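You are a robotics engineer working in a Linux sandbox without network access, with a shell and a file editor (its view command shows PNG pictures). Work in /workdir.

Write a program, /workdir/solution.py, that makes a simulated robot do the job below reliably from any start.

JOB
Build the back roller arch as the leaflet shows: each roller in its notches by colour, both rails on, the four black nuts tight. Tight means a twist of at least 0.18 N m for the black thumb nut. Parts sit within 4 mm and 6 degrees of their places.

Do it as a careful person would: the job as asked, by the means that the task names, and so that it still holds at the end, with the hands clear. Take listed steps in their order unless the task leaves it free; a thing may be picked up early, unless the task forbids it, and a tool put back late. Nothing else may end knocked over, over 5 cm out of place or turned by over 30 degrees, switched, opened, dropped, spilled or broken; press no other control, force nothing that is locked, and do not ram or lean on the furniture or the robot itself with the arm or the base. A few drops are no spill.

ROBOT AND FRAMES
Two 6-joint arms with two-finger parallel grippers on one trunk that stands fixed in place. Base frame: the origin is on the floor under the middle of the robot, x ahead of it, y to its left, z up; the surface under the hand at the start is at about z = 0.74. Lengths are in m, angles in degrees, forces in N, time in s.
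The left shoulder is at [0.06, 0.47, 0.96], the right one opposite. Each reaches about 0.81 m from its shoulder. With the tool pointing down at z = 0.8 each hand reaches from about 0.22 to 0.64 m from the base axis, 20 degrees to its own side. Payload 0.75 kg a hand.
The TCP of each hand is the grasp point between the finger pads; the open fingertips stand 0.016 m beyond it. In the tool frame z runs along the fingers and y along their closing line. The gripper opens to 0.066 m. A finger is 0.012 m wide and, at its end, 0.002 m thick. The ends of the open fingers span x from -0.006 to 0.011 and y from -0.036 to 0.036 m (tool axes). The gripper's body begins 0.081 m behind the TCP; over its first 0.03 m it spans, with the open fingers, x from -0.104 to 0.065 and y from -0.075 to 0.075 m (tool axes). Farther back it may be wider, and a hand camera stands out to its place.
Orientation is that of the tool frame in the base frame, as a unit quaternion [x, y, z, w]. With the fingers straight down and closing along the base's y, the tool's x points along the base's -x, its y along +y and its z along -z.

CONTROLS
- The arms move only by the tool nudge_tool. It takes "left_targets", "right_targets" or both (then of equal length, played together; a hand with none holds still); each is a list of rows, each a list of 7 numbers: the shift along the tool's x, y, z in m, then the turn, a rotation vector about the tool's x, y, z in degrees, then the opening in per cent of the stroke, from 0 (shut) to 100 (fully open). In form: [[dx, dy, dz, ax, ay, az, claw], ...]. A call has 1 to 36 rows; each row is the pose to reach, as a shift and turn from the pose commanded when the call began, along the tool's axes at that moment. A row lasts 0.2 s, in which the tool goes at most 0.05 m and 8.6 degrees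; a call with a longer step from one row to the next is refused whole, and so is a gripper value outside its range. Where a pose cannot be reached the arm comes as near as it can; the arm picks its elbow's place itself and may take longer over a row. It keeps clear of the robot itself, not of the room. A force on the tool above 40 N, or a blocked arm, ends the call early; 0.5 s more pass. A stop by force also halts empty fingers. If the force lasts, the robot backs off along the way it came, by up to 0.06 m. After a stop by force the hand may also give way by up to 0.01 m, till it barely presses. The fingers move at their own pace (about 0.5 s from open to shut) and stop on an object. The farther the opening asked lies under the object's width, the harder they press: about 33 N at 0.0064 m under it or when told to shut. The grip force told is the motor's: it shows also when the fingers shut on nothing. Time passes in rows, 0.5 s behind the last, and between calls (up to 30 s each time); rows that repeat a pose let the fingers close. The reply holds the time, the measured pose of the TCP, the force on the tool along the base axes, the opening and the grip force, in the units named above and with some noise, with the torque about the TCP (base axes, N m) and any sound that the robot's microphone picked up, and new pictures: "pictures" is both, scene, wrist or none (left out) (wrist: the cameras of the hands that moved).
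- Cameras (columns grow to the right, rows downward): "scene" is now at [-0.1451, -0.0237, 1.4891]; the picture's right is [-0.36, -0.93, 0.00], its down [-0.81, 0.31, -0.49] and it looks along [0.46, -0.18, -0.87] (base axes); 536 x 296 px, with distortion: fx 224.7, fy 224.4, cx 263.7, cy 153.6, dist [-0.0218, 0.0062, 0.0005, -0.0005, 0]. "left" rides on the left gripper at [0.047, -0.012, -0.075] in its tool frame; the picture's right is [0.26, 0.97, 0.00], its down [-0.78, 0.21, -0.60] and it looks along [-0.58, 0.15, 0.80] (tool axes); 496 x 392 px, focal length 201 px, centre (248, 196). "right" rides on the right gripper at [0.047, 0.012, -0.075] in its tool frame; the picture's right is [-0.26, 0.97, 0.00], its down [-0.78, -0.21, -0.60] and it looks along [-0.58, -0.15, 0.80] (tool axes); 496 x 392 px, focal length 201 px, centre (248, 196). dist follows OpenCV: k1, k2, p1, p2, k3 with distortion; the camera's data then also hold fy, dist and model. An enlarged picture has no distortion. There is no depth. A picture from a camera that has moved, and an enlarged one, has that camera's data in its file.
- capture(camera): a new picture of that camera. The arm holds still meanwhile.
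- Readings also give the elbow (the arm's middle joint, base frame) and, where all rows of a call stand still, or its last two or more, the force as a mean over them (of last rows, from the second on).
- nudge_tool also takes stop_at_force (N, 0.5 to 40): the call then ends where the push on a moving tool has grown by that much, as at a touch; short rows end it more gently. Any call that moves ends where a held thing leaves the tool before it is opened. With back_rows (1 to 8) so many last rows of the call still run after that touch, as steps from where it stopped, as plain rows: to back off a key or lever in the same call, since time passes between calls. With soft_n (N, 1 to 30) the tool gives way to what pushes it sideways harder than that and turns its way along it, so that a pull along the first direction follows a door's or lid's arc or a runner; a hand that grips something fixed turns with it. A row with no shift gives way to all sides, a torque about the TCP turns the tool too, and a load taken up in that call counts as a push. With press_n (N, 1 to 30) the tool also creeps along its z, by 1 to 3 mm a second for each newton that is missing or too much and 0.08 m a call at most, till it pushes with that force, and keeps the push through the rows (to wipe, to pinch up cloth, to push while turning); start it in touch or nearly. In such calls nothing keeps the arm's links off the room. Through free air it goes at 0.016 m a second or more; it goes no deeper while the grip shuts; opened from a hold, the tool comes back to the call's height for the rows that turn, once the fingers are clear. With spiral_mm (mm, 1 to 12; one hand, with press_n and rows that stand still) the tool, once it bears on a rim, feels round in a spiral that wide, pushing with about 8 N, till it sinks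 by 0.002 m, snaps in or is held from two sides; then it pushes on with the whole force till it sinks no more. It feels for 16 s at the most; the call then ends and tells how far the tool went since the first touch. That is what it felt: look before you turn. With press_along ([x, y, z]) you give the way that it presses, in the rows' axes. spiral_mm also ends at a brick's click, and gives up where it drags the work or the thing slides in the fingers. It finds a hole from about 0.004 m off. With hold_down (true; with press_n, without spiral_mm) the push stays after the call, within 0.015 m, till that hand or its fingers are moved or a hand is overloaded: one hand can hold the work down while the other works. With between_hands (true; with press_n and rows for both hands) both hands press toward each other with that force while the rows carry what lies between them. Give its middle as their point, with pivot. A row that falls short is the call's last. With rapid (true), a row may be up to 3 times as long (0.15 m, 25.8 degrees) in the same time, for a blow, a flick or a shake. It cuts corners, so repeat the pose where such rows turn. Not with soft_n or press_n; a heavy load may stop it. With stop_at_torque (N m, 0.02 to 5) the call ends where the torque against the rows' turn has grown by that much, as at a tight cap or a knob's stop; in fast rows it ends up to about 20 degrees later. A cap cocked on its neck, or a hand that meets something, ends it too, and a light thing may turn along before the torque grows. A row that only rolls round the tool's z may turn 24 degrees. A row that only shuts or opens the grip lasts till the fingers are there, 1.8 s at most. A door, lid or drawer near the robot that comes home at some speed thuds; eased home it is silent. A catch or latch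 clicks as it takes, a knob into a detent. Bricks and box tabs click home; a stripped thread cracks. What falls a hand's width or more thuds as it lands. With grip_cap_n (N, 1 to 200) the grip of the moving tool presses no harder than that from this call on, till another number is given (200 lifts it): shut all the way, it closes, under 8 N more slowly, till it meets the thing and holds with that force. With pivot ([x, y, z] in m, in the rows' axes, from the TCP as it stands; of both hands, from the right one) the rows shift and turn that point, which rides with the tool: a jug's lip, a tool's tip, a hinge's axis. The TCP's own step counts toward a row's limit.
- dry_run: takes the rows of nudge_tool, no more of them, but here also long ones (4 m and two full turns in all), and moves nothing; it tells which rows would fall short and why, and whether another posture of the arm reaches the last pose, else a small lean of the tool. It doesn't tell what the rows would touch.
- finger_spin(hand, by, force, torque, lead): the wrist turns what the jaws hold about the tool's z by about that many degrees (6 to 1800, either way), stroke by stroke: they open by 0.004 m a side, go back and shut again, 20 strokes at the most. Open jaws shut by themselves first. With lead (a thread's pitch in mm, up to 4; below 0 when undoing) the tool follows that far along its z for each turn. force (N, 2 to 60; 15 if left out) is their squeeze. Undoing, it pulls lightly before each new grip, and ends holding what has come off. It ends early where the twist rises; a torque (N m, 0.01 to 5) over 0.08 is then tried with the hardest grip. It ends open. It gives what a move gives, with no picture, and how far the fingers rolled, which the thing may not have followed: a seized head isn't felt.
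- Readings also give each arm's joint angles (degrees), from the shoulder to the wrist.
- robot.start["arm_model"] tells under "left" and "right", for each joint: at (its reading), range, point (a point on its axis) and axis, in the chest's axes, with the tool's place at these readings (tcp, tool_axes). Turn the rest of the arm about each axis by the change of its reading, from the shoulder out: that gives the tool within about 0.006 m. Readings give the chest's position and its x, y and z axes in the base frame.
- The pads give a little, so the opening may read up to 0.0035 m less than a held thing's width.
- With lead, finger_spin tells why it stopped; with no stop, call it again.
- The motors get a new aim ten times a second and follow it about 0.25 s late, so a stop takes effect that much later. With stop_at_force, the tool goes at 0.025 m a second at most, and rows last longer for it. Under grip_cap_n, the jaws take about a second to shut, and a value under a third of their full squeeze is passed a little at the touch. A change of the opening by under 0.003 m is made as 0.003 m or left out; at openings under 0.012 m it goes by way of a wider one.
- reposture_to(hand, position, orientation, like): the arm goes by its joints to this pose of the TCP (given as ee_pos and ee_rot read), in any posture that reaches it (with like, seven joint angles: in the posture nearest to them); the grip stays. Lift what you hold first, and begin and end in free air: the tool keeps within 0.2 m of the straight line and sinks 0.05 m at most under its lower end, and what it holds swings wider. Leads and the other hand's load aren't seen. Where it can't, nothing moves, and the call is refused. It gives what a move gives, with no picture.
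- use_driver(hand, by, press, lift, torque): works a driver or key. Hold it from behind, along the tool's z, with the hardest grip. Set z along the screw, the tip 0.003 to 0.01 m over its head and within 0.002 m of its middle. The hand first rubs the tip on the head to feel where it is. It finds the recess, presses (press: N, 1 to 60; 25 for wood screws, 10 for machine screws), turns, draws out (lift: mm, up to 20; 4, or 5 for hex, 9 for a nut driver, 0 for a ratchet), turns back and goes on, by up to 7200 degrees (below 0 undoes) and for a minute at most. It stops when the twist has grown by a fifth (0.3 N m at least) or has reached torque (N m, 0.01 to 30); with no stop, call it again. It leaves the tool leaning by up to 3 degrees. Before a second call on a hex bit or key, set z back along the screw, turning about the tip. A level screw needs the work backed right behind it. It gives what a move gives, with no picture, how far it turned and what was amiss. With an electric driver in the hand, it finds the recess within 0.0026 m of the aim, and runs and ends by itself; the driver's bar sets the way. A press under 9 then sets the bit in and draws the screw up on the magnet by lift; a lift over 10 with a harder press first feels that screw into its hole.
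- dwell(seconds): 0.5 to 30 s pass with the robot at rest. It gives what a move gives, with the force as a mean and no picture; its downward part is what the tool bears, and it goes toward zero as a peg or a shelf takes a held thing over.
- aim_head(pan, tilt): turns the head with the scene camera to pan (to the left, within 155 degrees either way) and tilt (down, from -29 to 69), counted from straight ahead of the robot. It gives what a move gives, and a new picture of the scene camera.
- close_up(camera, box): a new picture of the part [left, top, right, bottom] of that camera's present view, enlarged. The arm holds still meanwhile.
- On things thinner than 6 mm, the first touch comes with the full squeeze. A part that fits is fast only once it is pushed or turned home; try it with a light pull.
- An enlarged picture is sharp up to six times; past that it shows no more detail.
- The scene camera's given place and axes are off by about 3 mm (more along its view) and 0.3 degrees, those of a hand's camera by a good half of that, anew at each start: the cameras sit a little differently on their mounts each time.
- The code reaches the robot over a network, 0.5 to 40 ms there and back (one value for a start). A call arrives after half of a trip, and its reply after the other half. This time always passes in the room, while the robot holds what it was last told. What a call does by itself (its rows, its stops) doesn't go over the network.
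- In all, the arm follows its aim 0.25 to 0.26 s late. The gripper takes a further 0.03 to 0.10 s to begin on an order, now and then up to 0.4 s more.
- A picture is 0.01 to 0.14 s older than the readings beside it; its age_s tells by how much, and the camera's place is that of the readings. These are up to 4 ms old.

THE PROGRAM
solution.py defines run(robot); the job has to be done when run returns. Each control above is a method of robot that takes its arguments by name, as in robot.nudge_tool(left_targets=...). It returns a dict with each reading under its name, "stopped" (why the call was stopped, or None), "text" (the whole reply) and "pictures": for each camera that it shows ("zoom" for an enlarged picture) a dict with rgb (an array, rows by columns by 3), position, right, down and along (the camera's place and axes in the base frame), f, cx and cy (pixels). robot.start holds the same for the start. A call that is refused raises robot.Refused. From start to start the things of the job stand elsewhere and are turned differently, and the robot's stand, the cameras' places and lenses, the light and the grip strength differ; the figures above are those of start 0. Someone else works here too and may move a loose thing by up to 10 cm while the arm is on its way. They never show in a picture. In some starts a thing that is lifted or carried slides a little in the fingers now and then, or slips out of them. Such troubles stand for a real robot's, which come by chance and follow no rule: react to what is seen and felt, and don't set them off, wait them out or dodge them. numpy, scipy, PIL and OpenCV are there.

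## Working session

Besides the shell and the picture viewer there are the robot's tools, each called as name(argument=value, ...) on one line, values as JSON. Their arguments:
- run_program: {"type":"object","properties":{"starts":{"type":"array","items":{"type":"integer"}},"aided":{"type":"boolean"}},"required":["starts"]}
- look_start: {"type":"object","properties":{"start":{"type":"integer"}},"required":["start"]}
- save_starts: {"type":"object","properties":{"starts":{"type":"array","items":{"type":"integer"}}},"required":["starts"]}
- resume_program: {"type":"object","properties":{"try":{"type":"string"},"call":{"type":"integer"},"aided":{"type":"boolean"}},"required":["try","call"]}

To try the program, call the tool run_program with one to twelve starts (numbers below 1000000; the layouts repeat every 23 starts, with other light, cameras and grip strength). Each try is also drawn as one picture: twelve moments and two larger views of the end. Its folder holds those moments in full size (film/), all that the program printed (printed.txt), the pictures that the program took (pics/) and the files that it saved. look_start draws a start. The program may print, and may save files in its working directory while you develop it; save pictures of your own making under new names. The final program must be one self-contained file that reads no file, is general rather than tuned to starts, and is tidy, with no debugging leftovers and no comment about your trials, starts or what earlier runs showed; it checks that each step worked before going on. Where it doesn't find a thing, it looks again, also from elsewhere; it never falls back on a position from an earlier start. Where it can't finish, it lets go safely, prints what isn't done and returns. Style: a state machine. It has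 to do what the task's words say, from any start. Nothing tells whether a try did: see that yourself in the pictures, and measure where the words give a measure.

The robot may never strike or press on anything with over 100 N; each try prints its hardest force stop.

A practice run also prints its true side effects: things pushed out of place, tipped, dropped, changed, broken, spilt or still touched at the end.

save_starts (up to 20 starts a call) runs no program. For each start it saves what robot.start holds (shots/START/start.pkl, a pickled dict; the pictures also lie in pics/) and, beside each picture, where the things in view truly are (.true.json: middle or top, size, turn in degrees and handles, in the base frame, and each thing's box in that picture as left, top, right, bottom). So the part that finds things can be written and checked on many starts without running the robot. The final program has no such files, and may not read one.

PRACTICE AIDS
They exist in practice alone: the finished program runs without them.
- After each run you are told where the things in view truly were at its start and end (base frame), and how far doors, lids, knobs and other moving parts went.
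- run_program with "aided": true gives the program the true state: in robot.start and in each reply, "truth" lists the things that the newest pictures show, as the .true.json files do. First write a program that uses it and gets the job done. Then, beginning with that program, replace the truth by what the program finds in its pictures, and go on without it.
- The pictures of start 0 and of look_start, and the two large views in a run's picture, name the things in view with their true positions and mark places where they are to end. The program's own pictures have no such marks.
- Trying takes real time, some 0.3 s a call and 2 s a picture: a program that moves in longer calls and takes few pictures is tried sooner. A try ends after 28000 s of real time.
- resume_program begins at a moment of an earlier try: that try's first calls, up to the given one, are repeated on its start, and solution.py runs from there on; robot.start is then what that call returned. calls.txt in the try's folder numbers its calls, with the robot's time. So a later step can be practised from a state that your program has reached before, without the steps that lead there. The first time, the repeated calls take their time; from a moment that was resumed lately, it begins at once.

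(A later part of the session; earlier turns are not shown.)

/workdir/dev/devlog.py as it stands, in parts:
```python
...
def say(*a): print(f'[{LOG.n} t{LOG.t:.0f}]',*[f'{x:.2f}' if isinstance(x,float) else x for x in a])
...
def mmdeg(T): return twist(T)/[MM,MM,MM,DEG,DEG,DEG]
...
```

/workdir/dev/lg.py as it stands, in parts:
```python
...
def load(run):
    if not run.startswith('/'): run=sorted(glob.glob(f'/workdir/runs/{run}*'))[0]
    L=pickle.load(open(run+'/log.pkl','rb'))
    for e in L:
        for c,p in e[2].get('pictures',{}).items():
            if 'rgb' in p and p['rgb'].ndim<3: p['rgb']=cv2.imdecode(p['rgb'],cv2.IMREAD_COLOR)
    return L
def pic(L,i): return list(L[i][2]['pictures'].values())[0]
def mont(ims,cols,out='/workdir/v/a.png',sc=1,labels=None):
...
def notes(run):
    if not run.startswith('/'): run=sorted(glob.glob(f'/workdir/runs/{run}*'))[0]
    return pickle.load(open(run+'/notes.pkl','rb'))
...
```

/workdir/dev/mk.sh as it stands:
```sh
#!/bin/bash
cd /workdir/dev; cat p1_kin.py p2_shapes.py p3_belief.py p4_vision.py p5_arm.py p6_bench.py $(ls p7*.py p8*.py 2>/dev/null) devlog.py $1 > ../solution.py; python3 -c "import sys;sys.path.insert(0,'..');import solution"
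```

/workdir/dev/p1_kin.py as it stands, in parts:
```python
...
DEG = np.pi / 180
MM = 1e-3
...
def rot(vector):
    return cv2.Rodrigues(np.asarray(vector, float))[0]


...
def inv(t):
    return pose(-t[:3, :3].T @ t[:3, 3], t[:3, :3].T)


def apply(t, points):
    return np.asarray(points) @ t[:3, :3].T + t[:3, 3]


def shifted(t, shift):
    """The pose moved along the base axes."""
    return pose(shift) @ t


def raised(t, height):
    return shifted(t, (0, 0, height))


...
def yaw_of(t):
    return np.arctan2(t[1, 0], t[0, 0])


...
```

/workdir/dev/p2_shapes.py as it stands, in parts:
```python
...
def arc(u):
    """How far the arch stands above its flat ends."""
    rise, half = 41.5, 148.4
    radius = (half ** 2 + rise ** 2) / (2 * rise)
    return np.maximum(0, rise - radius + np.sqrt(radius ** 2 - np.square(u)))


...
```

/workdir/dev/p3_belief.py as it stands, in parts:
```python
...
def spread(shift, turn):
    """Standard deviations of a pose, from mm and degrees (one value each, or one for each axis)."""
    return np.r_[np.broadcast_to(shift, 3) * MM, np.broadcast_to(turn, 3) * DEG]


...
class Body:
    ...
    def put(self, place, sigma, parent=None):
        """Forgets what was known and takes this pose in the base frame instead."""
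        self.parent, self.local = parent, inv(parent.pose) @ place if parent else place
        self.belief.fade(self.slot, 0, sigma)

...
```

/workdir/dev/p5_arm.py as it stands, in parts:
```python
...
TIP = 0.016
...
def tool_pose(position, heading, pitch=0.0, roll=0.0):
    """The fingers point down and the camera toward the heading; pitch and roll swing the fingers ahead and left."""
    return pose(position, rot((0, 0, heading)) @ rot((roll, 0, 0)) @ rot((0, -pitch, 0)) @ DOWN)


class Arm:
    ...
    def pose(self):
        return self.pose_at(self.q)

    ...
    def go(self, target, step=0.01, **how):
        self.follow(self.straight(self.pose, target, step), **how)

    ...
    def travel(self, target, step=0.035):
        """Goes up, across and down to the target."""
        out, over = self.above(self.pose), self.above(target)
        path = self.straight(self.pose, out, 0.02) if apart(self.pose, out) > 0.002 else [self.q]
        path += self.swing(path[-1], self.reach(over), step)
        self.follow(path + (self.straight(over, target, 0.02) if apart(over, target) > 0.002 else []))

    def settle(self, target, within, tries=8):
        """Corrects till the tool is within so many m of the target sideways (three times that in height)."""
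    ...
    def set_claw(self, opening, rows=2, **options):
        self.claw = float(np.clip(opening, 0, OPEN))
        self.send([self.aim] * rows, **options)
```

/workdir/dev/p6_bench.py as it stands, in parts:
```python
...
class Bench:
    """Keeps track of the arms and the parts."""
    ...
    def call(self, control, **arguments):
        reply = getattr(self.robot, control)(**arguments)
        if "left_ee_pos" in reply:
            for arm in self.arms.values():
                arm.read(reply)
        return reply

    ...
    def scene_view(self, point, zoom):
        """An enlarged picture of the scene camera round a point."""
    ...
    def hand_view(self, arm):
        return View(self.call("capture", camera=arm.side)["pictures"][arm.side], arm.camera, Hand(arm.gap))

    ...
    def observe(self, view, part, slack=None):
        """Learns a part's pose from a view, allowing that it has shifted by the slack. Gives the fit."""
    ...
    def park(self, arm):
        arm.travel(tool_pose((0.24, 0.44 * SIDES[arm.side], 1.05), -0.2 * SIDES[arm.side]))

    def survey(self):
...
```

View /workdir/v/a.png

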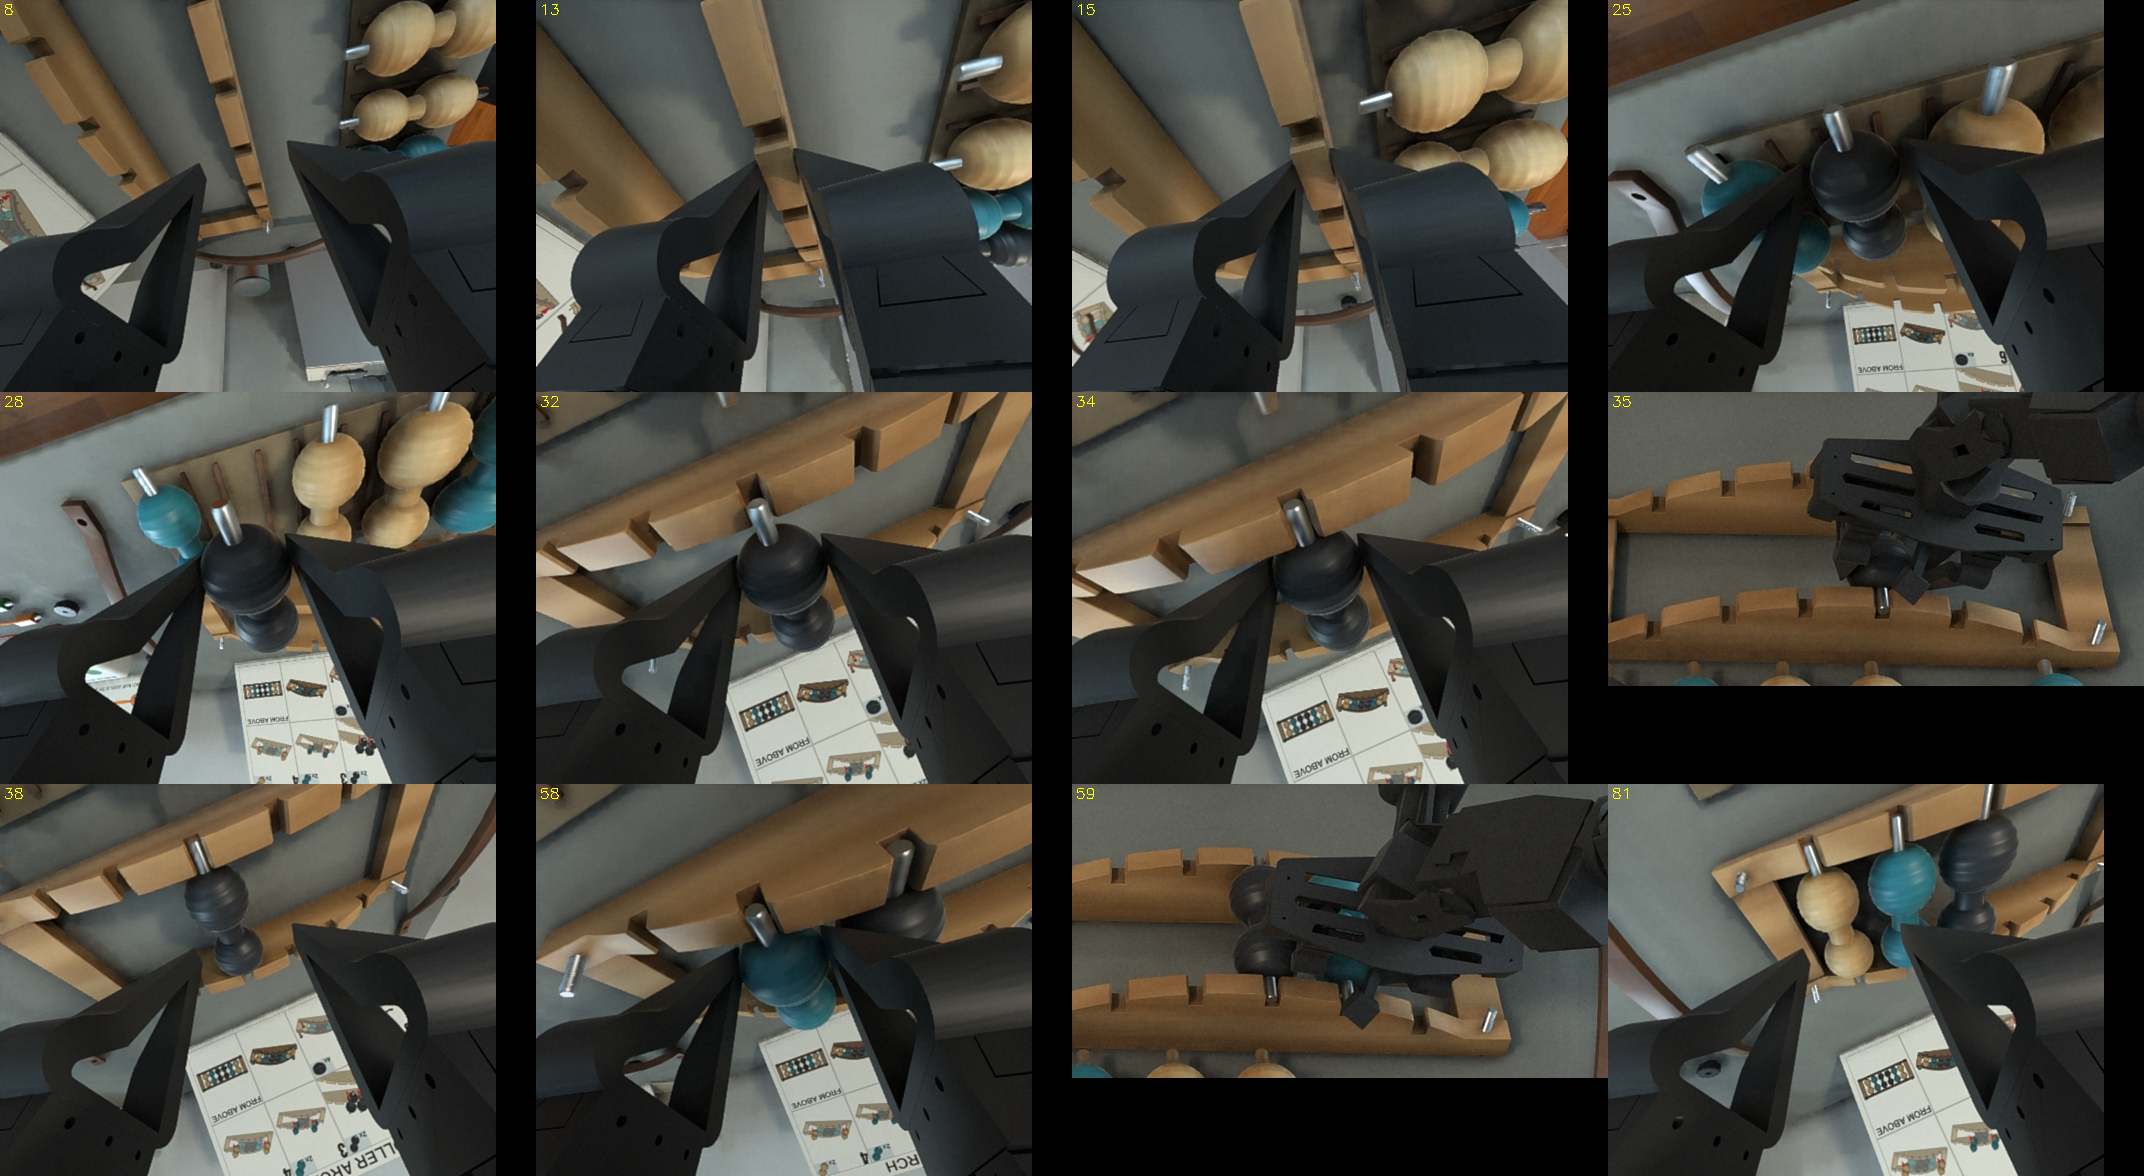

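View /workdir/runs/011_start1/film.png

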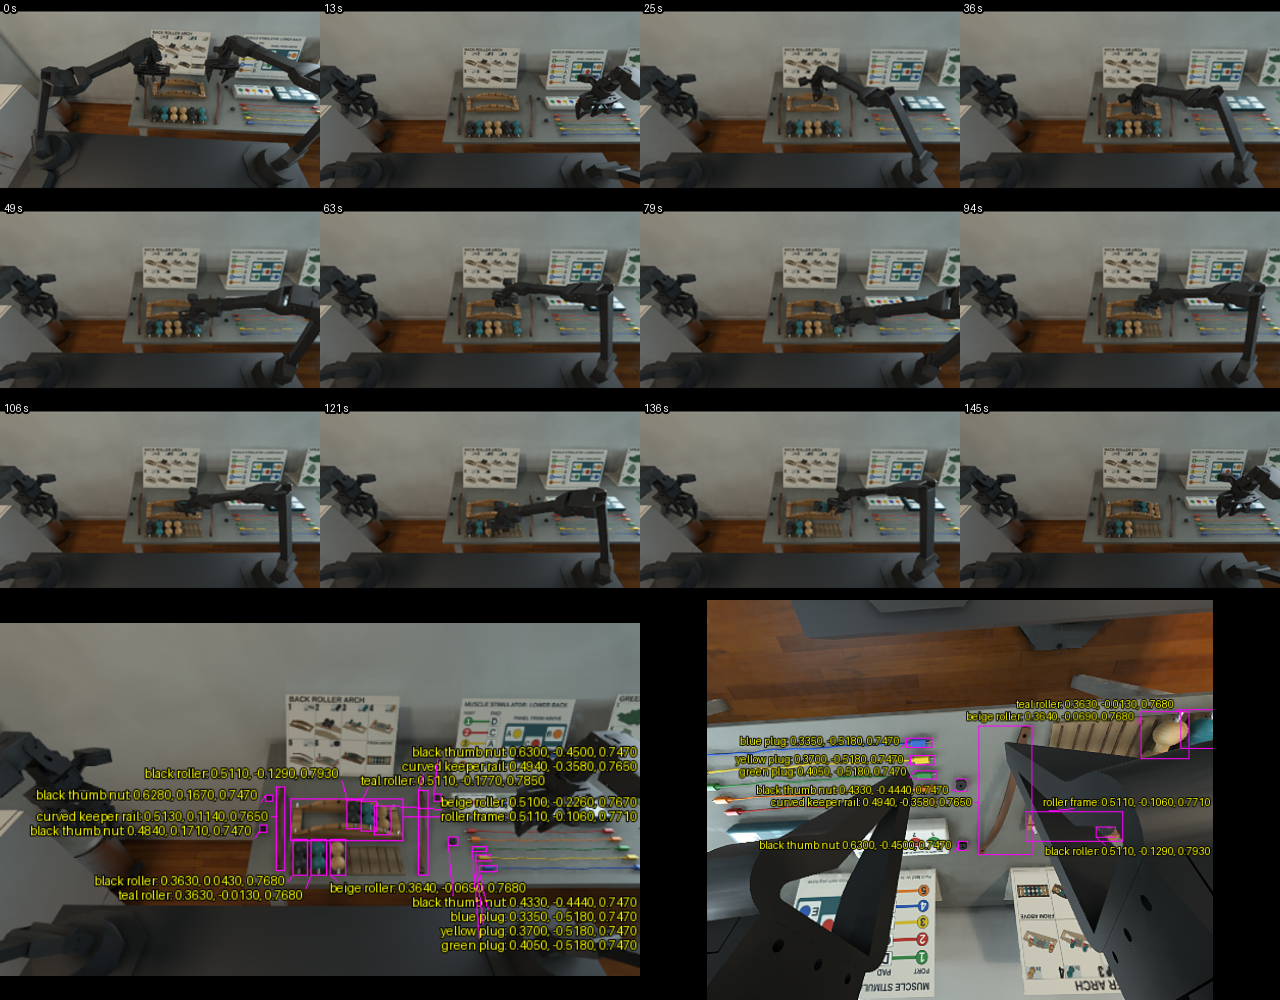

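```bash
cd /workdir/dev; cat > e8.py <<'EOF'
def main(robot):
    b=Bench(robot);b.survey()
    say([p.name for p in b.parts if not p.found])
    F=b.frame.pose
    if F[1,0]<0: b.frame.local=F@pose(turn=(0,0,np.pi));F=b.frame.pose   # x toward left, y toward the robot
    arm=b.arms['right'];other=b.arms['left'];k=-1
    FS=spread((3,3,.1),(.05,.05,1))
    def lookall(a,first=()):
        v=b.hand_view(a)
        for o in list(first)+[p for p in b.parts if p not in first]:
            if o.found: b.observe(v,o)
    # watcher
    st=apply(F,(-k*.1651,.056,.041));fy=yaw_of(F)
    W=tool_pose(st,fy+(0 if k>0 else np.pi),30*DEG)@pose((0,0,-.085))
    other.travel(W);lookall(other)
    r=min(b.rails,key=lambda r:r.pose[1,3])
    if r.pose[0,0]>0: r.local=r.local@pose(turn=(0,0,np.pi))   # +x toward the robot
    pitch=20*DEG
    G=tool_pose((.140,0,(arc(140)+.5)*MM),np.pi,pitch)@pose((0,0,-TIP))
    arm.claw=.04
    arm.travel(raised(r.pose@G,.08))
    for h in (.03,0):
        lookall(arm,[b.frame]);T=raised(r.pose@G,h);arm.go(T)
        if h: arm.settle(T,.001)
        say(mmdeg(inv(T)@arm.pose))
    b.observe(b.hand_view(arm),r)
    arm.set_claw(0,4);say('gap',arm.gap*1000)
    r.put(r.pose,spread(1.5,2),arm);say('before',mmdeg(G@r.local))
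    arm.go(raised(arm.pose,.03))
    f=b.observe(b.hand_view(arm),r,spread(2,5));say('held',f.quality,mmdeg(G@r.local))
    arm.go(raised(arm.pose,.09))
    f=b.observe(b.hand_view(arm),r,spread(2,5));say('held',f.quality,mmdeg(G@r.local))
    f=b.observe(b.scene_view(r.pose[:3,3],3.5),r,spread(2,5));say('held',f.quality,mmdeg(G@r.local))
    seat=pose((0,.056,.0202),(0,0,0 if k>0 else np.pi))
    def target(far,near):
        S=b.frame.pose@seat@pose((0,0,(far+near)/2*MM),(0,-np.arcsin((near-far)/330.2),0))
        return S@inv(r.local)
    def holes():
        rel=inv(b.frame.pose@seat)@r.pose
        return [(apply(rel,(s*.1651,0,0))-(s*.1651,0,0))*1000 for s in (-1,1)]
    def look():
        q=[]
        for a in (arm,other):
            v=b.hand_view(a);q+=[b.observe(v,b.frame,FS).quality,b.observe(v,r,spread(.7,1)).quality]
        say(np.array(q),*holes(),mmdeg(G@r.local))
    arm.travel(target(45,55));look()
    for far,near in ((28,34),(23,30),(23,30),(13,26),(10,23),(10,23),(8,12),(5,5)):
        T=target(far,near);arm.go(T,.004,free=far>20);say((far,near),mmdeg(inv(T)@arm.pose));look()
    arm.set_claw(.024,3)
    r.put(b.frame.pose@seat,spread(.7,.3),b.frame)
    arm.go(raised(arm.pose,.05));look()
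    b.park(other)
    # nut
    n=min((n for n in b.nuts if n.found and n.pose[1,3]<F[1,3]),key=lambda n:n.pose[0,3])
    N=lambda:tool_pose(n.pose[:3,3]+(0,0,.005+TIP),0)
    arm.claw=.045
    arm.travel(raised(N(),.07))
    for h in (.025,0):
        lookall(arm,[n]);T=raised(N(),h);arm.go(T)
        if h: arm.settle(T,.001)
        say(mmdeg(inv(T)@arm.pose))
    b.observe(b.hand_view(arm),n)
    arm.set_claw(0,4);say('gap',arm.gap*1000)
    n.put(n.pose,spread(1.5,2),arm);say('before',n.local[:3,3]*1000,n.local[:3,2])
    arm.go(raised(arm.pose,.04))
    f=b.observe(b.hand_view(arm),n,spread(2,5));say('held',f.quality,n.local[:3,3]*1000,n.local[:3,2])
    def on(h):
        S=b.frame.pose@pose((k*.1651,.056,.0411+h*MM));T=tool_pose((0,0,0),.3)
        T[:3,:3]=rot(np.cross((T@n.local)[:3,2],S[:3,2]))@T[:3,:3]
        return shifted(T,S[:3,3]-(T@n.local)[:3,3])
    def look():
        v=b.hand_view(arm);q=[b.observe(v,b.frame,FS).quality,b.observe(v,r).quality,b.observe(v,n,spread(.7,2)).quality]
        say(np.array(q),(inv(b.frame.pose)@n.pose)[:3,3]*1000-(k*165.1,56,41.1),n.pose[:3,2])
    arm.travel(on(30));look()
    arm.go(on(8));look()
    arm.go(on(2),.003);arm.settle(on(2),.0005);look()
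    arm.go(on(-3),.002,free=False);look()
    robot.close_up(camera='right',box=[165,100,330,230])
    arm.go(arm.pose,free=False,push=(0,0,-4));look()
    for i in range(8):
        z=arm.pose[2,3]
        rep=b.call('finger_spin',hand='right',by=360. if i<3 else 720.,lead=1.,torque=.25)
        say((arm.pose[2,3]-z)*1000,rep['text'][:330] if i==0 else rep['text'].split('\n')[0][:250])
        v=b.hand_view(arm);b.observe(v,b.frame,FS)
        if i==0: n.put(n.pose,spread(2,2),b.frame)
        f=b.observe(v,n,spread(4,3));say(f.quality,(inv(b.frame.pose)@n.pose)[:3,3]*1000-(k*165.1,56,41.1))
    arm.claw=.04
    arm.go(raised(arm.pose,.05));look()
    b.park(arm)
EOF
./mk.sh e8.py
```

```text
(no output)
```

run_program(starts=[3])

```text
start 3: the program ran to its end; ended at 361 s after 100 calls; force stops 0; side effects: none; picture: runs/012_start3/film.png
truly, at the start (base frame, m): roller frame middle [0.555, -0.006, 0.771], turned -88.0 degrees; beige roller middle [0.397, 0.03, 0.768], turned -91.0 degrees; teal roller middle [0.394, -0.138, 0.768], turned -91.0 degrees; black roller middle [0.399, 0.142, 0.768], turned -91.0 degrees; black roller middle [0.395, -0.082, 0.768], turned -91.0 degrees; teal roller middle [0.398, 0.086, 0.768], turned -91.0 degrees; beige roller middle [0.396, -0.026, 0.768], turned -91.0 degrees; curved keeper rail middle [0.514, 0.205, 0.765], turned -1.0 degrees; curved keeper rail middle [0.483, -0.218, 0.765], turned 0.0 degrees; black thumb nut middle [0.496, 0.257, 0.747], turned 113.0 degrees; black thumb nut middle [0.608, 0.25, 0.747], turned 99.0 degrees; black thumb nut middle [0.464, -0.295, 0.747], turned -173.0 degrees; black thumb nut middle [0.649, -0.263, 0.747], turned 144.0 degrees; ribbed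 roller rest middle [0.397, 0.002, 0.745], turned -91.0 degrees; blue plug middle [0.335, -0.418, 0.747], turned -90.0 degrees; yellow plug middle [0.37, -0.418, 0.747], turned -90.0 degrees
truly, at the end (base frame, m): roller frame middle [0.551, -0.01, 0.771], turned -91.0 degrees; beige roller middle [0.397, 0.03, 0.768], turned -91.0 degrees; teal roller middle [0.394, -0.138, 0.768], turned -91.0 degrees; black roller middle [0.399, 0.142, 0.768], turned -91.0 degrees; black roller middle [0.395, -0.082, 0.768], turned -91.0 degrees; teal roller middle [0.398, 0.086, 0.768], turned -91.0 degrees; beige roller middle [0.396, -0.026, 0.768], turned -91.0 degrees; curved keeper rail middle [0.514, 0.205, 0.765], turned -1.0 degrees; curved keeper rail middle [0.494, -0.008, 0.786], turned 90.0 degrees; black thumb nut middle [0.496, 0.257, 0.747], turned 113.0 degrees; black thumb nut middle [0.608, 0.25, 0.747], turned 99.0 degrees; black thumb nut middle [0.492, -0.174, 0.78], turned 176.0 degrees; black thumb nut middle [0.649, -0.263, 0.747], turned 144.0 degrees; ribbed roller rest middle [0.397, 0.002, 0.745], turned -91.0 degrees; roller arch leaflet middle [0.805, -0.085, 0.873], turned -91.0 degrees; red plug middle [0.475, -0.418, 0.747], turned -90.0 degrees
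4 23.07] [ 0.67  1.77 -0.21  0.97  0.66 -1.23]
[42 t72] (10, 23) [ 0.06 -0.12 -0.21  0.    0.1   0.15]
[44 t72] [0.83 0.79 0.71 0.66] [0.32 0.91 9.69] [ 0.04  0.11 23.32] [ 0.7   1.75 -0.24  0.95  0.64 -1.24]
[45 t74] (8, 12) [-0.63  0.42  0.26  0.08  0.14  0.2 ]
[47 t74] [0.78 0.7  0.67 0.66] [-0.84  0.45  7.27] [-0.88 -0.57 12.07] [ 0.71  1.77 -0.36  0.95  0.62 -1.24]
[48 t76] (5, 5) [-1.18  0.06  0.2   0.07  0.04  0.07]
[50 t76] [0.78 0.68 0.68 0.64] [-1.11  0.16  5.08] [-1.11  0.12  4.82] [ 0.64  1.85 -0.32  2.52  0.7  -1.17]
[54 t81] [0.74 0.81 0.67 0.77] [-0.72 -0.26  1.14] [-0.78  3.6  -3.75] [ 139.72  -54.33    2.43   -0.87 -159.15    0.47]
[60 t100] [ 0.66  0.4   0.23  0.03  0.11 -0.21]
[62 t102] [-0.98  1.26 -1.18 -0.17 -0.24  0.16]
[64 t104] gap 24.60
[64 t104] before [ 0.37 -1.22 22.41] [ 0. -0. -1.]
[66 t106] held 0.75 [ 0.46  0.49 23.14] [-0.06 -0.01 -1.  ]
[68 t111] [0.86 0.42 0.7 ] [-1.21  0.23 30.69] [ 0.01 -0.01  1.  ]
[70 t114] [0.91 0.26 0.71] [ 0.14 -0.55  7.77] [ 0.   -0.01  1.  ]
[75 t119] [0.9  0.   0.72] [0.27 0.24 0.8 ] [ 0.   -0.01  1.  ]
[77 t121] [0.89 0.   0.7 ] [-0.36 -0.34 -3.16] [ 0. -0.  1.]
[80 t122] [0.9  0.   0.64] [-0.45  0.03 -7.55] [0.08 0.02 1.  ]
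   !! stopped 81 the arm has no room for the strokes
[81 t152] 2.36 t: 152.2
left_ee_pos: [0.2416, 0.4299, 1.0428]
left_ee_rot: [0.086, 0.996, -0.03, 0.004]
left_contact_force: [-0.4, -0.2, 0.4]
left_torque: [-0.01, 0.04, -0.02]
left_finger_gap: 0.0659
left_finger_force: 0.1
left_joint angles: [8.8, -33.6, 0.0, 123.8, 3.4, 89.3, -1.1]
left_elbow: [-0.0549, 0.488, 1.243]
right_ee_pos: [0.5023, -0
[82 t152] 0.69 [ 0.82  0.26 -7.15]
   !! stopped 83 the force on the tool changed by as much as was asked; the commanded pose is now the measured one
[83 t201] -1.83 t: 200.6
[84 t201] 0.54 [-0.18 -0.75 -8.89]
[85 t290] -23.91 t: 289.9
[86 t290] 0.64 [ 1.46 -1.74 -6.37]
   !! stopped 87 the grip shut on nothing
[87 t308] 2.00 t: 308.2
[88 t308] 0.71 [ 1.24 -1.43 -6.69]
   !! stopped 89 the twist at the wrist rose to the torque asked for
[89 t331] 2.62 t: 331.3
[90 t331] 0.69 [ 1.18 -1.23 -6.94]
   !! stopped 91 the grip shut on nothing
[91 t347] 1.06 t: 347.0
[92 t347] 0.59 [ 1.04 -0.99 -7.24]
   !! stopped 93 the jaws are shut, and hold nothing
[93 t349] -0.12 t: 349.3
[94 t349] 0.59 [ 0.99 -0.94 -7.32]
   !! stopped 95 the jaws are shut, and hold nothing
[95 t352] -0.07 t: 351.6
[96 t352] 0.59 [ 0.96 -0.93 -7.35]
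[98 t356] [0.96 0.36 0.57] [ 1.03 -2.4  -8.01] [-0.04 -0.06  1.  ]
```

```bash
cd /workdir/dev; head -42 ../runs/012_start3/printed.txt; python3 - <<'EOF'
from lg import *
L=load('012')
for i,e in enumerate(L):
    if e[0]=='finger_spin': print(i,[l for l in e[2]['text'].split('\n') if not l.startswith(('left','chest','head','right_e','right_j'))])
EOF
python3 lg.py 012 "[17,20,28,29,37,38,49,50,53,54,66,75,78,80,82,86]" 4 1 False
```

```text
[6 t13] ['nut']
[13 t39] [ 0.26  0.69 -0.75 -0.04 -0.01 -0.02]
[15 t42] [-0.56  1.51 -0.99 -0.33 -0.08 -0.34]
[17 t43] gap 14.90
[17 t43] before [ 0.73  3.45 -2.19  0.3  -0.33 -0.43]
[19 t46] held 0.85 [ 0.68  3.77 -1.69  1.68 -0.2  -0.57]
[21 t49] held 0.84 [ 0.71  3.82 -1.42  1.85 -0.13 -0.61]
[22 t49] held 0.82 [ 0.76  3.67 -1.95  1.17 -0.46 -0.42]
[26 t58] [0.67 0.72 0.67 0.8 ] [ 0.12 -6.42 50.38] [ 0.09 -7.42 54.44] [ 0.63  2.08 -0.53  1.27  0.55 -1.29]
[27 t62] (28, 34) [-1.18  1.11  1.86 -0.22 -0.08  0.  ]
[29 t62] [0.8  0.77 0.69 0.7 ] [-1.57 -2.01 26.89] [-1.62 -1.34 32.59] [ 0.65  2.2  -0.7   1.27  0.53 -1.32]
[30 t64] (23, 30) [-0.1   1.06  1.89 -0.32  0.02  0.02]
[32 t64] [0.85 0.79 0.71 0.74] [-0.12 -2.49 21.87] [-0.19 -2.03 28.44] [ 1.16  1.36 -0.6   0.62  0.61 -1.35]
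[33 t66] (23, 30) [-0.42  0.18 -0.34  0.05 -0.17  0.19]
[35 t66] [0.81 0.77 0.74 0.7 ] [-0.21  1.29 24.69] [-0.27  1.64 30.76] [ 0.8   1.82 -0.29  1.04  0.6  -1.24]
[36 t68] (13, 26) [-0.22  0.42 -1.18 -0.13 -0.09  0.27]
[38 t68] [0.81 0.76 0.7  0.61] [-0.26  0.33 14.68] [-0.49 -1.29 26.92] [ 0.68  1.76 -0.29  0.99  0.64 -1.24]
[39 t70] (10, 23) [ 0.11 -0.17 -0.33  0.09  0.1   0.16]
[41 t70] [0.82 0.78 0.68 0.68] [0.4  0.84 9.39] [ 0.12  0.04 23.07] [ 0.67  1.77 -0.21  0.97  0.66 -1.23]
[42 t72] (10, 23) [ 0.06 -0.12 -0.21  0.    0.1   0.15]
[44 t72] [0.83 0.79 0.71 0.66] [0.32 0.91 9.69] [ 0.04  0.11 23.32] [ 0.7   1.75 -0.24  0.95  0.64 -1.24]
[45 t74] (8, 12) [-0.63  0.42  0.26  0.08  0.14  0.2 ]
[47 t74] [0.78 0.7  0.67 0.66] [-0.84  0.45  7.27] [-0.88 -0.57 12.07] [ 0.71  1.77 -0.36  0.95  0.62 -1.24]
[48 t76] (5, 5) [-1.18  0.06  0.2   0.07  0.04  0.07]
[50 t76] [0.78 0.68 0.68 0.64] [-1.11  0.16  5.08] [-1.11  0.12  4.82] [ 0.64  1.85 -0.32  2.52  0.7  -1.17]
[54 t81] [0.74 0.81 0.67 0.77] [-0.72 -0.26  1.14] [-0.78  3.6  -3.75] [ 139.72  -54.33    2.43   -0.87 -159.15    0.47]
[60 t100] [ 0.66  0.4   0.23  0.03  0.11 -0.21]
[62 t102] [-0.98  1.26 -1.18 -0.17 -0.24  0.16]
[64 t104] gap 24.60
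[64 t104] before [ 0.37 -1.22 22.41] [ 0. -0. -1.]
[66 t106] held 0.75 [ 0.46  0.49 23.14] [-0.06 -0.01 -1.  ]
[68 t111] [0.86 0.42 0.7 ] [-1.21  0.23 30.69] [ 0.01 -0.01  1.  ]
[70 t114] [0.91 0.26 0.71] [ 0.14 -0.55  7.77] [ 0.   -0.01  1.  ]
[75 t119] [0.9  0.   0.72] [0.27 0.24 0.8 ] [ 0.   -0.01  1.  ]
[77 t121] [0.89 0.   0.7 ] [-0.36 -0.34 -3.16] [ 0. -0.  1.]
[80 t122] [0.9  0.   0.64] [-0.45  0.03 -7.55] [0.08 0.02 1.  ]
   !! stopped 81 the arm has no room for the strokes
[81 t152] 2.36 t: 152.2
left_ee_pos: [0.2416, 0.4299, 1.0428]
left_ee_rot: [0.086, 0.996, -0.03, 0.004]
left_contact_force: [-0.4, -0.2, 0.4]
left_torque: [-0.01, 0.04, -0.02]
81 ['t: 152.2', 'right_contact_force: [0.7, 1.6, 0.3]', 'right_torque: [-0.06, 0.07, 0.02]', 'right_finger_gap: 0.0246', 'right_finger_force: 15.5', 'fingers rolled: 143.0', 'strokes: 5', 'stopped: the arm has no room for the strokes']
83 ['t: 200.6', 'right_contact_force: [0.7, -0.1, 4.4]', 'right_torque: [0.26, -0.07, 0.1]', 'right_finger_gap: 0.0653', 'right_finger_force: 0.0', 'stopped: the force on the tool changed by as much as was asked; the commanded pose is now the measured one', 'fingers rolled: 180.0', 'strokes: 2']
85 ['t: 289.9', 'right_contact_force: [2.8, 0.4, 0.4]', 'right_mean force: [2.88, 1.41, 0.53]', 'right_torque: [-0.1, 0.05, 0.01]', 'right_finger_gap: 0.0658', 'right_finger_force: 0.1', 'fingers rolled: 321.0', 'strokes: 5']
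87 ['t: 308.2', 'right_contact_force: [2.1, 0.7, 2.4]', 'right_mean force: [0.25, -0.32, 3.35]', 'right_torque: [-0.06, 0.22, 0.22]', 'right_finger_gap: 0.0267', 'right_finger_force: 13.7', 'fingers rolled: 0.0', 'strokes: 0', 'stopped: the grip shut on nothing']
89 ['t: 331.3', 'right_contact_force: [-1.4, -0.2, -0.7]', 'right_mean force: [-0.63, -0.39, 0.0]', 'right_torque: [0.0, -0.05, 0.02]', 'right_finger_gap: 0.041', 'right_finger_force: 0.0', 'fingers rolled: 63.0', 'strokes: 2', 'stopped: the twist at the wrist rose to the torque asked for']
91 ['t: 347.0', 'right_contact_force: [-1.6, -0.3, 0.3]', 'right_mean force: [-1.29, -1.26, 0.51]', 'right_torque: [0.06, -0.05, 0.0]', 'right_finger_gap: 0.0', 'right_finger_force: 20.8', 'fingers rolled: 0.0', 'strokes: 0', 'stopped: the grip shut on nothing']
93 ['t: 349.3', 'right_contact_force: [-1.3, -2.2, 0.5]', 'right_mean force: [-1.44, -0.91, 0.41]', 'right_torque: [0.05, -0.01, 0.0]', 'right_finger_gap: 0.0', 'right_finger_force: 20.4', 'fingers rolled: 0.0', 'strokes: 0', 'stopped: the jaws are shut, and hold nothing']
95 ['t: 351.6', 'right_contact_force: [-1.8, -1.2, 0.0]', 'right_mean force: [-1.08, -0.7, 0.49]', 'right_torque: [0.07, 0.0, -0.02]', 'right_finger_gap: 0.0', 'right_finger_force: 20.3', 'fingers rolled: 0.0', 'strokes: 0', 'stopped: the jaws are shut, and hold nothing']Traceback (most recent call last):
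  File "/workdir/dev/lg.py", line 45, in <module>
    over(sys.argv[1],*[eval(a) for a in sys.argv[2:]])
    ~~~~^^^^^^^^^^^^^^^^^^^^^^^^^^^^^^^^^^^^^^^^^^^^^^
  File "/workdir/dev/lg.py", line 33, in over
    im=pic(L,i)['rgb'];im=cv2.resize(im,None,fx=sc,fy=sc,interpolation=cv2.INTER_CUBIC if sc>=1 else cv2.INTER_AREA);y=28
       ~~~^^^^^
  File "/workdir/dev/lg.py", line 9, in pic
    def pic(L,i): return list(L[i][2]['pictures'].values())[0]
                         ~~~~~~~~~~~~~~~~~~~~~~~~~~~~~~~~~~^^^
IndexError: list index out of range
```

View /workdir/v/a.png

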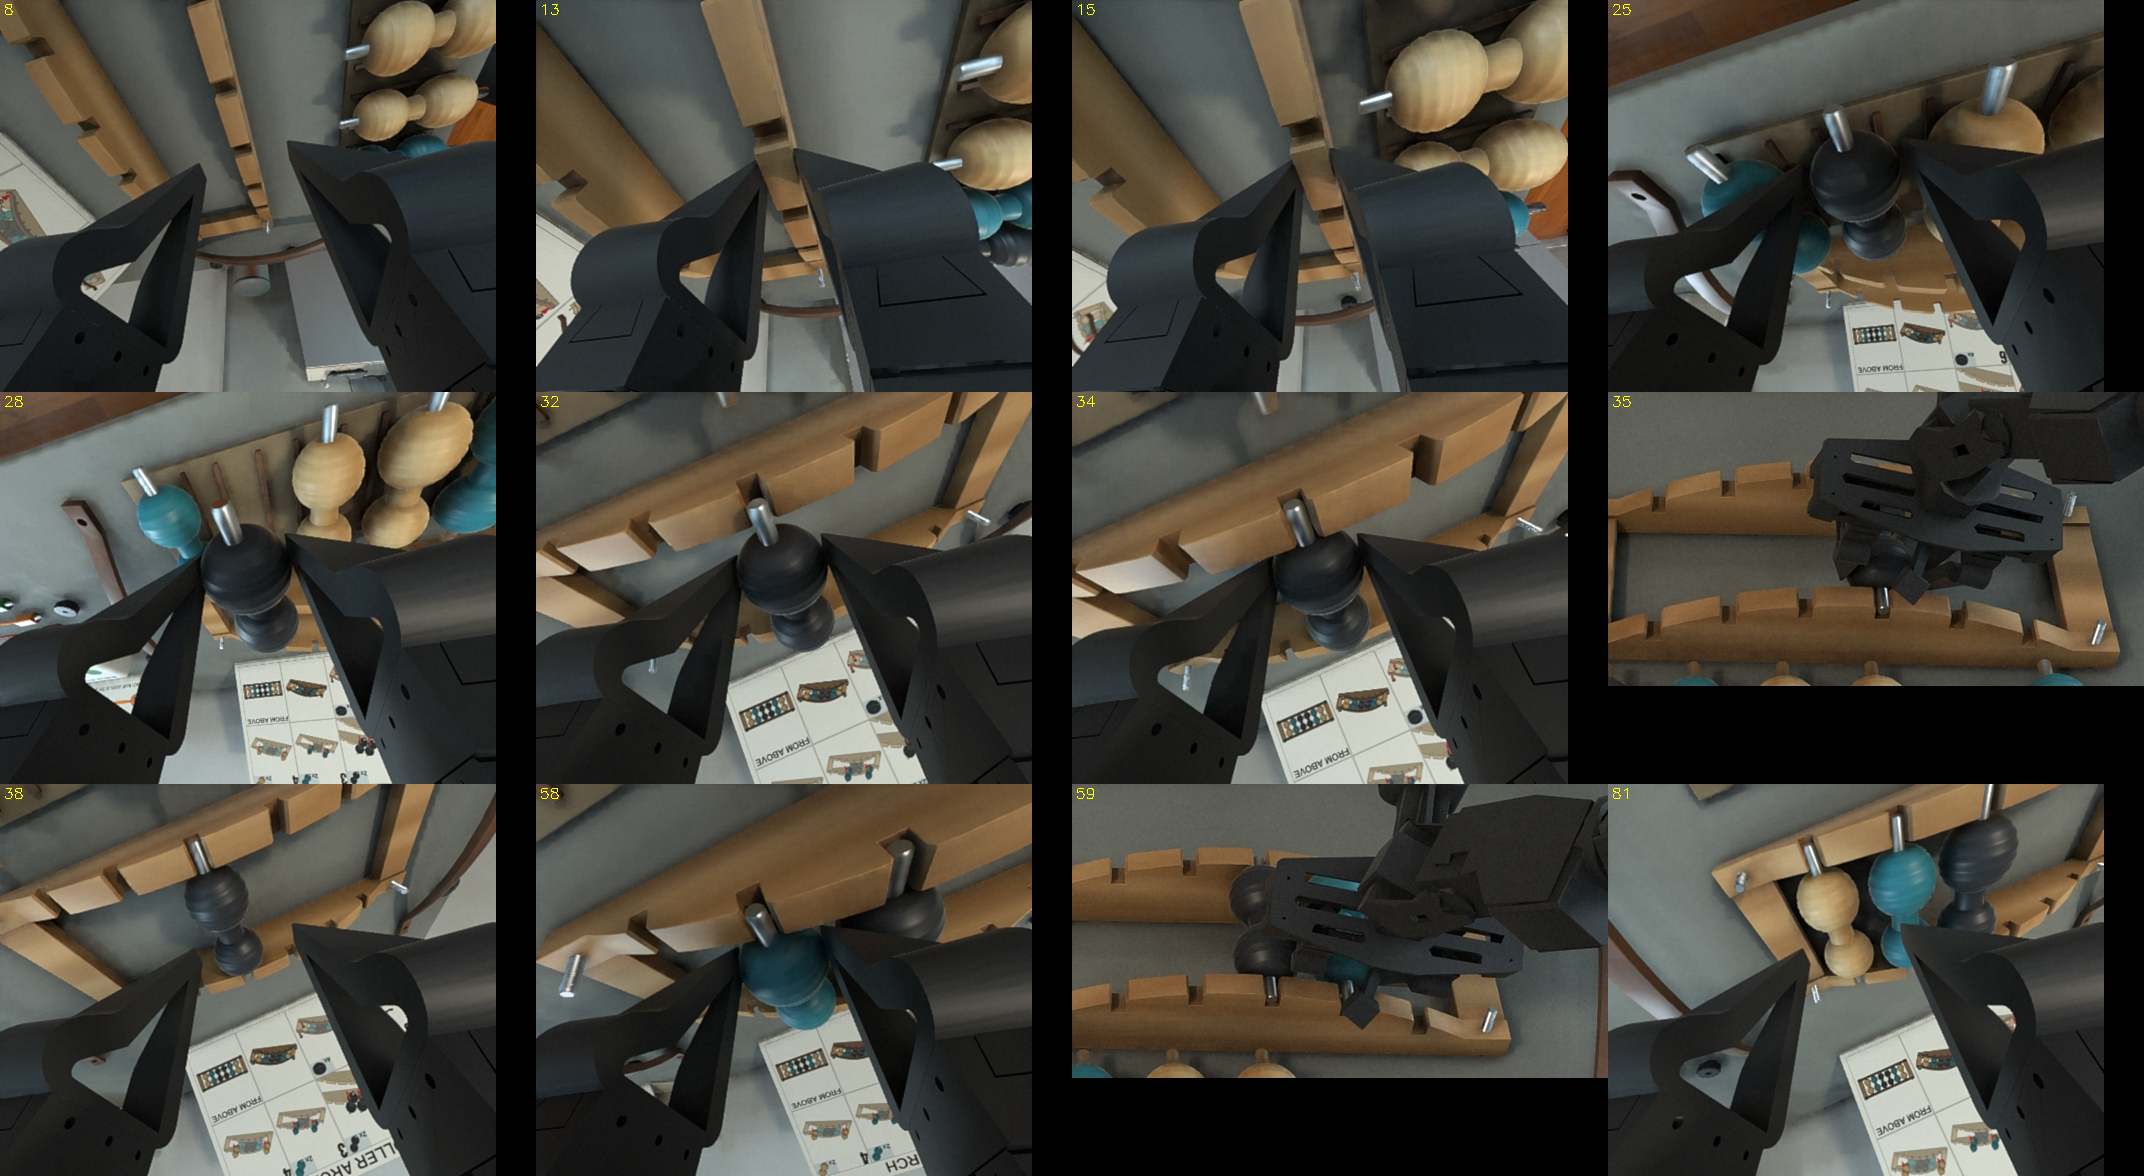

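```bash
cd /workdir/dev; python3 lg.py 012 "[16,19,28,29,38,50,53,66,75,78,80,82,84,86,90,98]" 4 0.9 False
```

```text
(no output)
```

View /workdir/v/a.png

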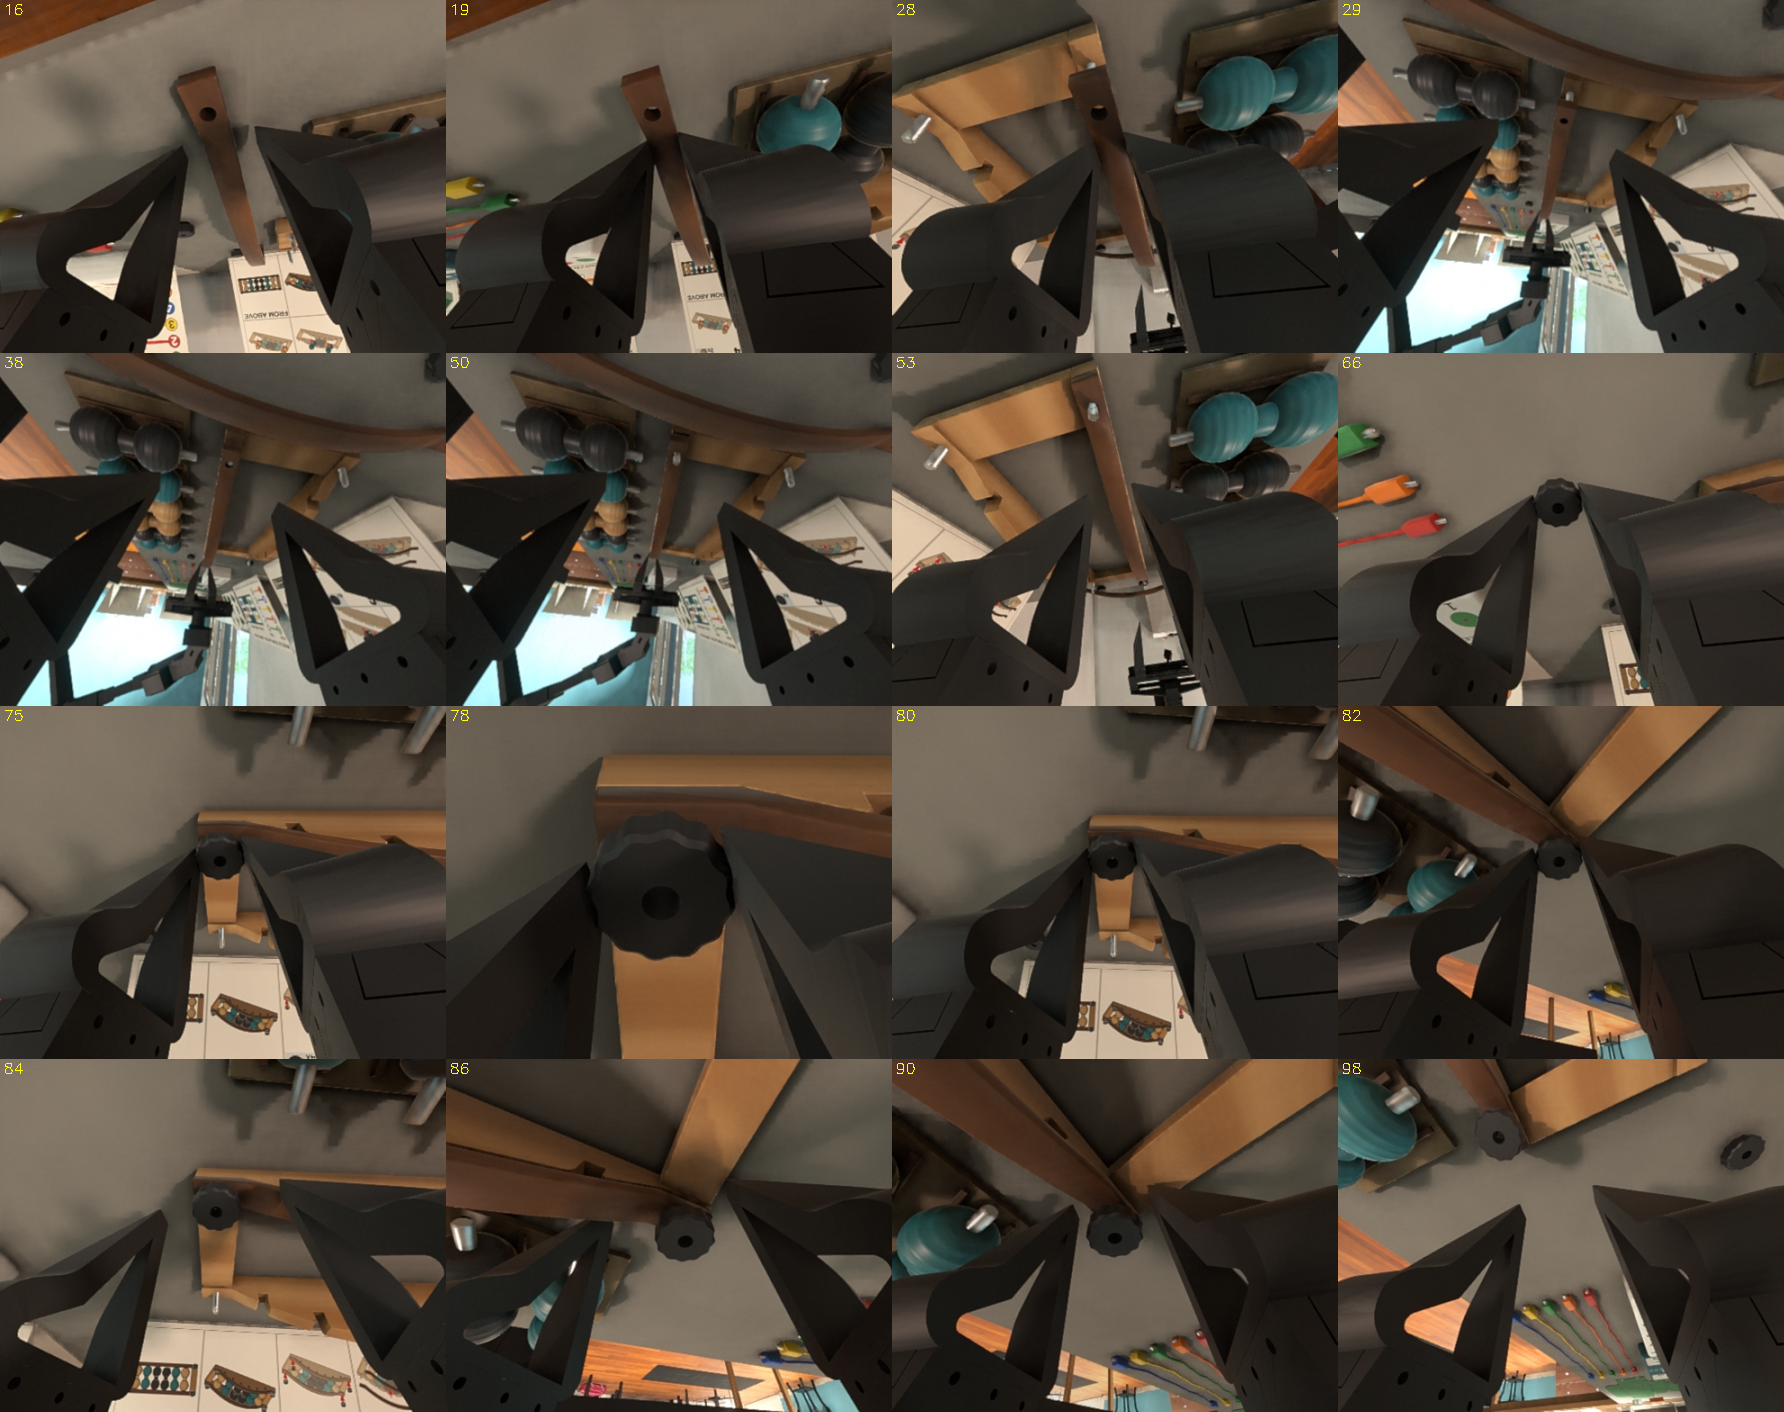

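```bash
cd /workdir/dev; python3 - <<'EOF'
from lg import *
np.set_printoptions(suppress=True,linewidth=200)
L=load('012');N=notes('012');ims=[]
for i in (19,49,53,54,66,68):
    im=pic(L,i)['rgb'];sc=3.;x0,y0=150,5
    im=cv2.resize(im,None,fx=sc,fy=sc,interpolation=cv2.INTER_CUBIC)
    im=(255*(im/255.)**.7).astype(np.uint8)
    for n in N:
        if n[0]=='fit' and n[1]==i:
            print(i,n[2],round(n[3],2),n[4],n[6].round(1),n[7].round(2))
            for u in n[5]*sc-.5: cv2.circle(im,(int(u[0]*16),int(u[1]*16)),16,(0,255,0) if n[2]=='frame' else (255,255,0),-1,cv2.LINE_AA,4)
    ims.append(im[int(y0*sc):int((y0+230)*sc),int(x0*sc):int((x0+190)*sc)])
mont(ims,3)
EOF
```

```text
19 rail 0.85 52 [-0.   0.9  1.1  1.4  0.2 -0.2] [0.26 0.84 1.81 0.76 0.63 0.27]
49 frame 0.78 98 [ 0.1 -0.1  0.1 -0.   0.   0. ] [0.08 0.18 0.19 0.09 0.06 0.05]
49 rail 0.68 47 [-0.1  0.1 -0.1  0.8  0.2  0.1] [0.28 0.57 0.71 0.7  0.3  0.19]
53 frame 0.74 209 [ 0.2  0.4 -0.3  0.1 -0.   0. ] [0.09 0.2  0.2  0.09 0.05 0.05]
53 rail 0.81 62 [-0.9  0.  -0.2  0.1  0.   0.1] [0.25 0.37 0.64 0.28 0.25 0.13]
54 frame 0.67 317 [ 0. -0.  0.  0. -0. -0.] [0.13 0.09 0.1  0.07 0.03 0.03]
54 rail 0.77 163 [ 0.1  1.7 -1.2  0.2  0.8  0.6] [0.68 0.3  0.58 0.43 0.27 0.09]
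66 nut 0.75 61 [ 0.9  1.5 -0.9  2.4  2.2 -0. ] [0.22 0.41 0.51 1.   0.86 2.01]
68 frame 0.86 128 [ 0.5 -1.3  0.6 -0.1 -0.1  0. ] [0.11 0.16 0.39 0.08 0.09 0.05]
68 rail 0.42 48 [ 0.6 -0.7 -1.1 -0.8  0.2 -0.2] [0.15 0.27 0.54 0.3  0.17 0.08]
68 nut 0.7 63 [-0.1  0.2  0.1  0.6  0.2  0. ] [0.17 0.31 0.38 0.77 0.65 2.01]
```

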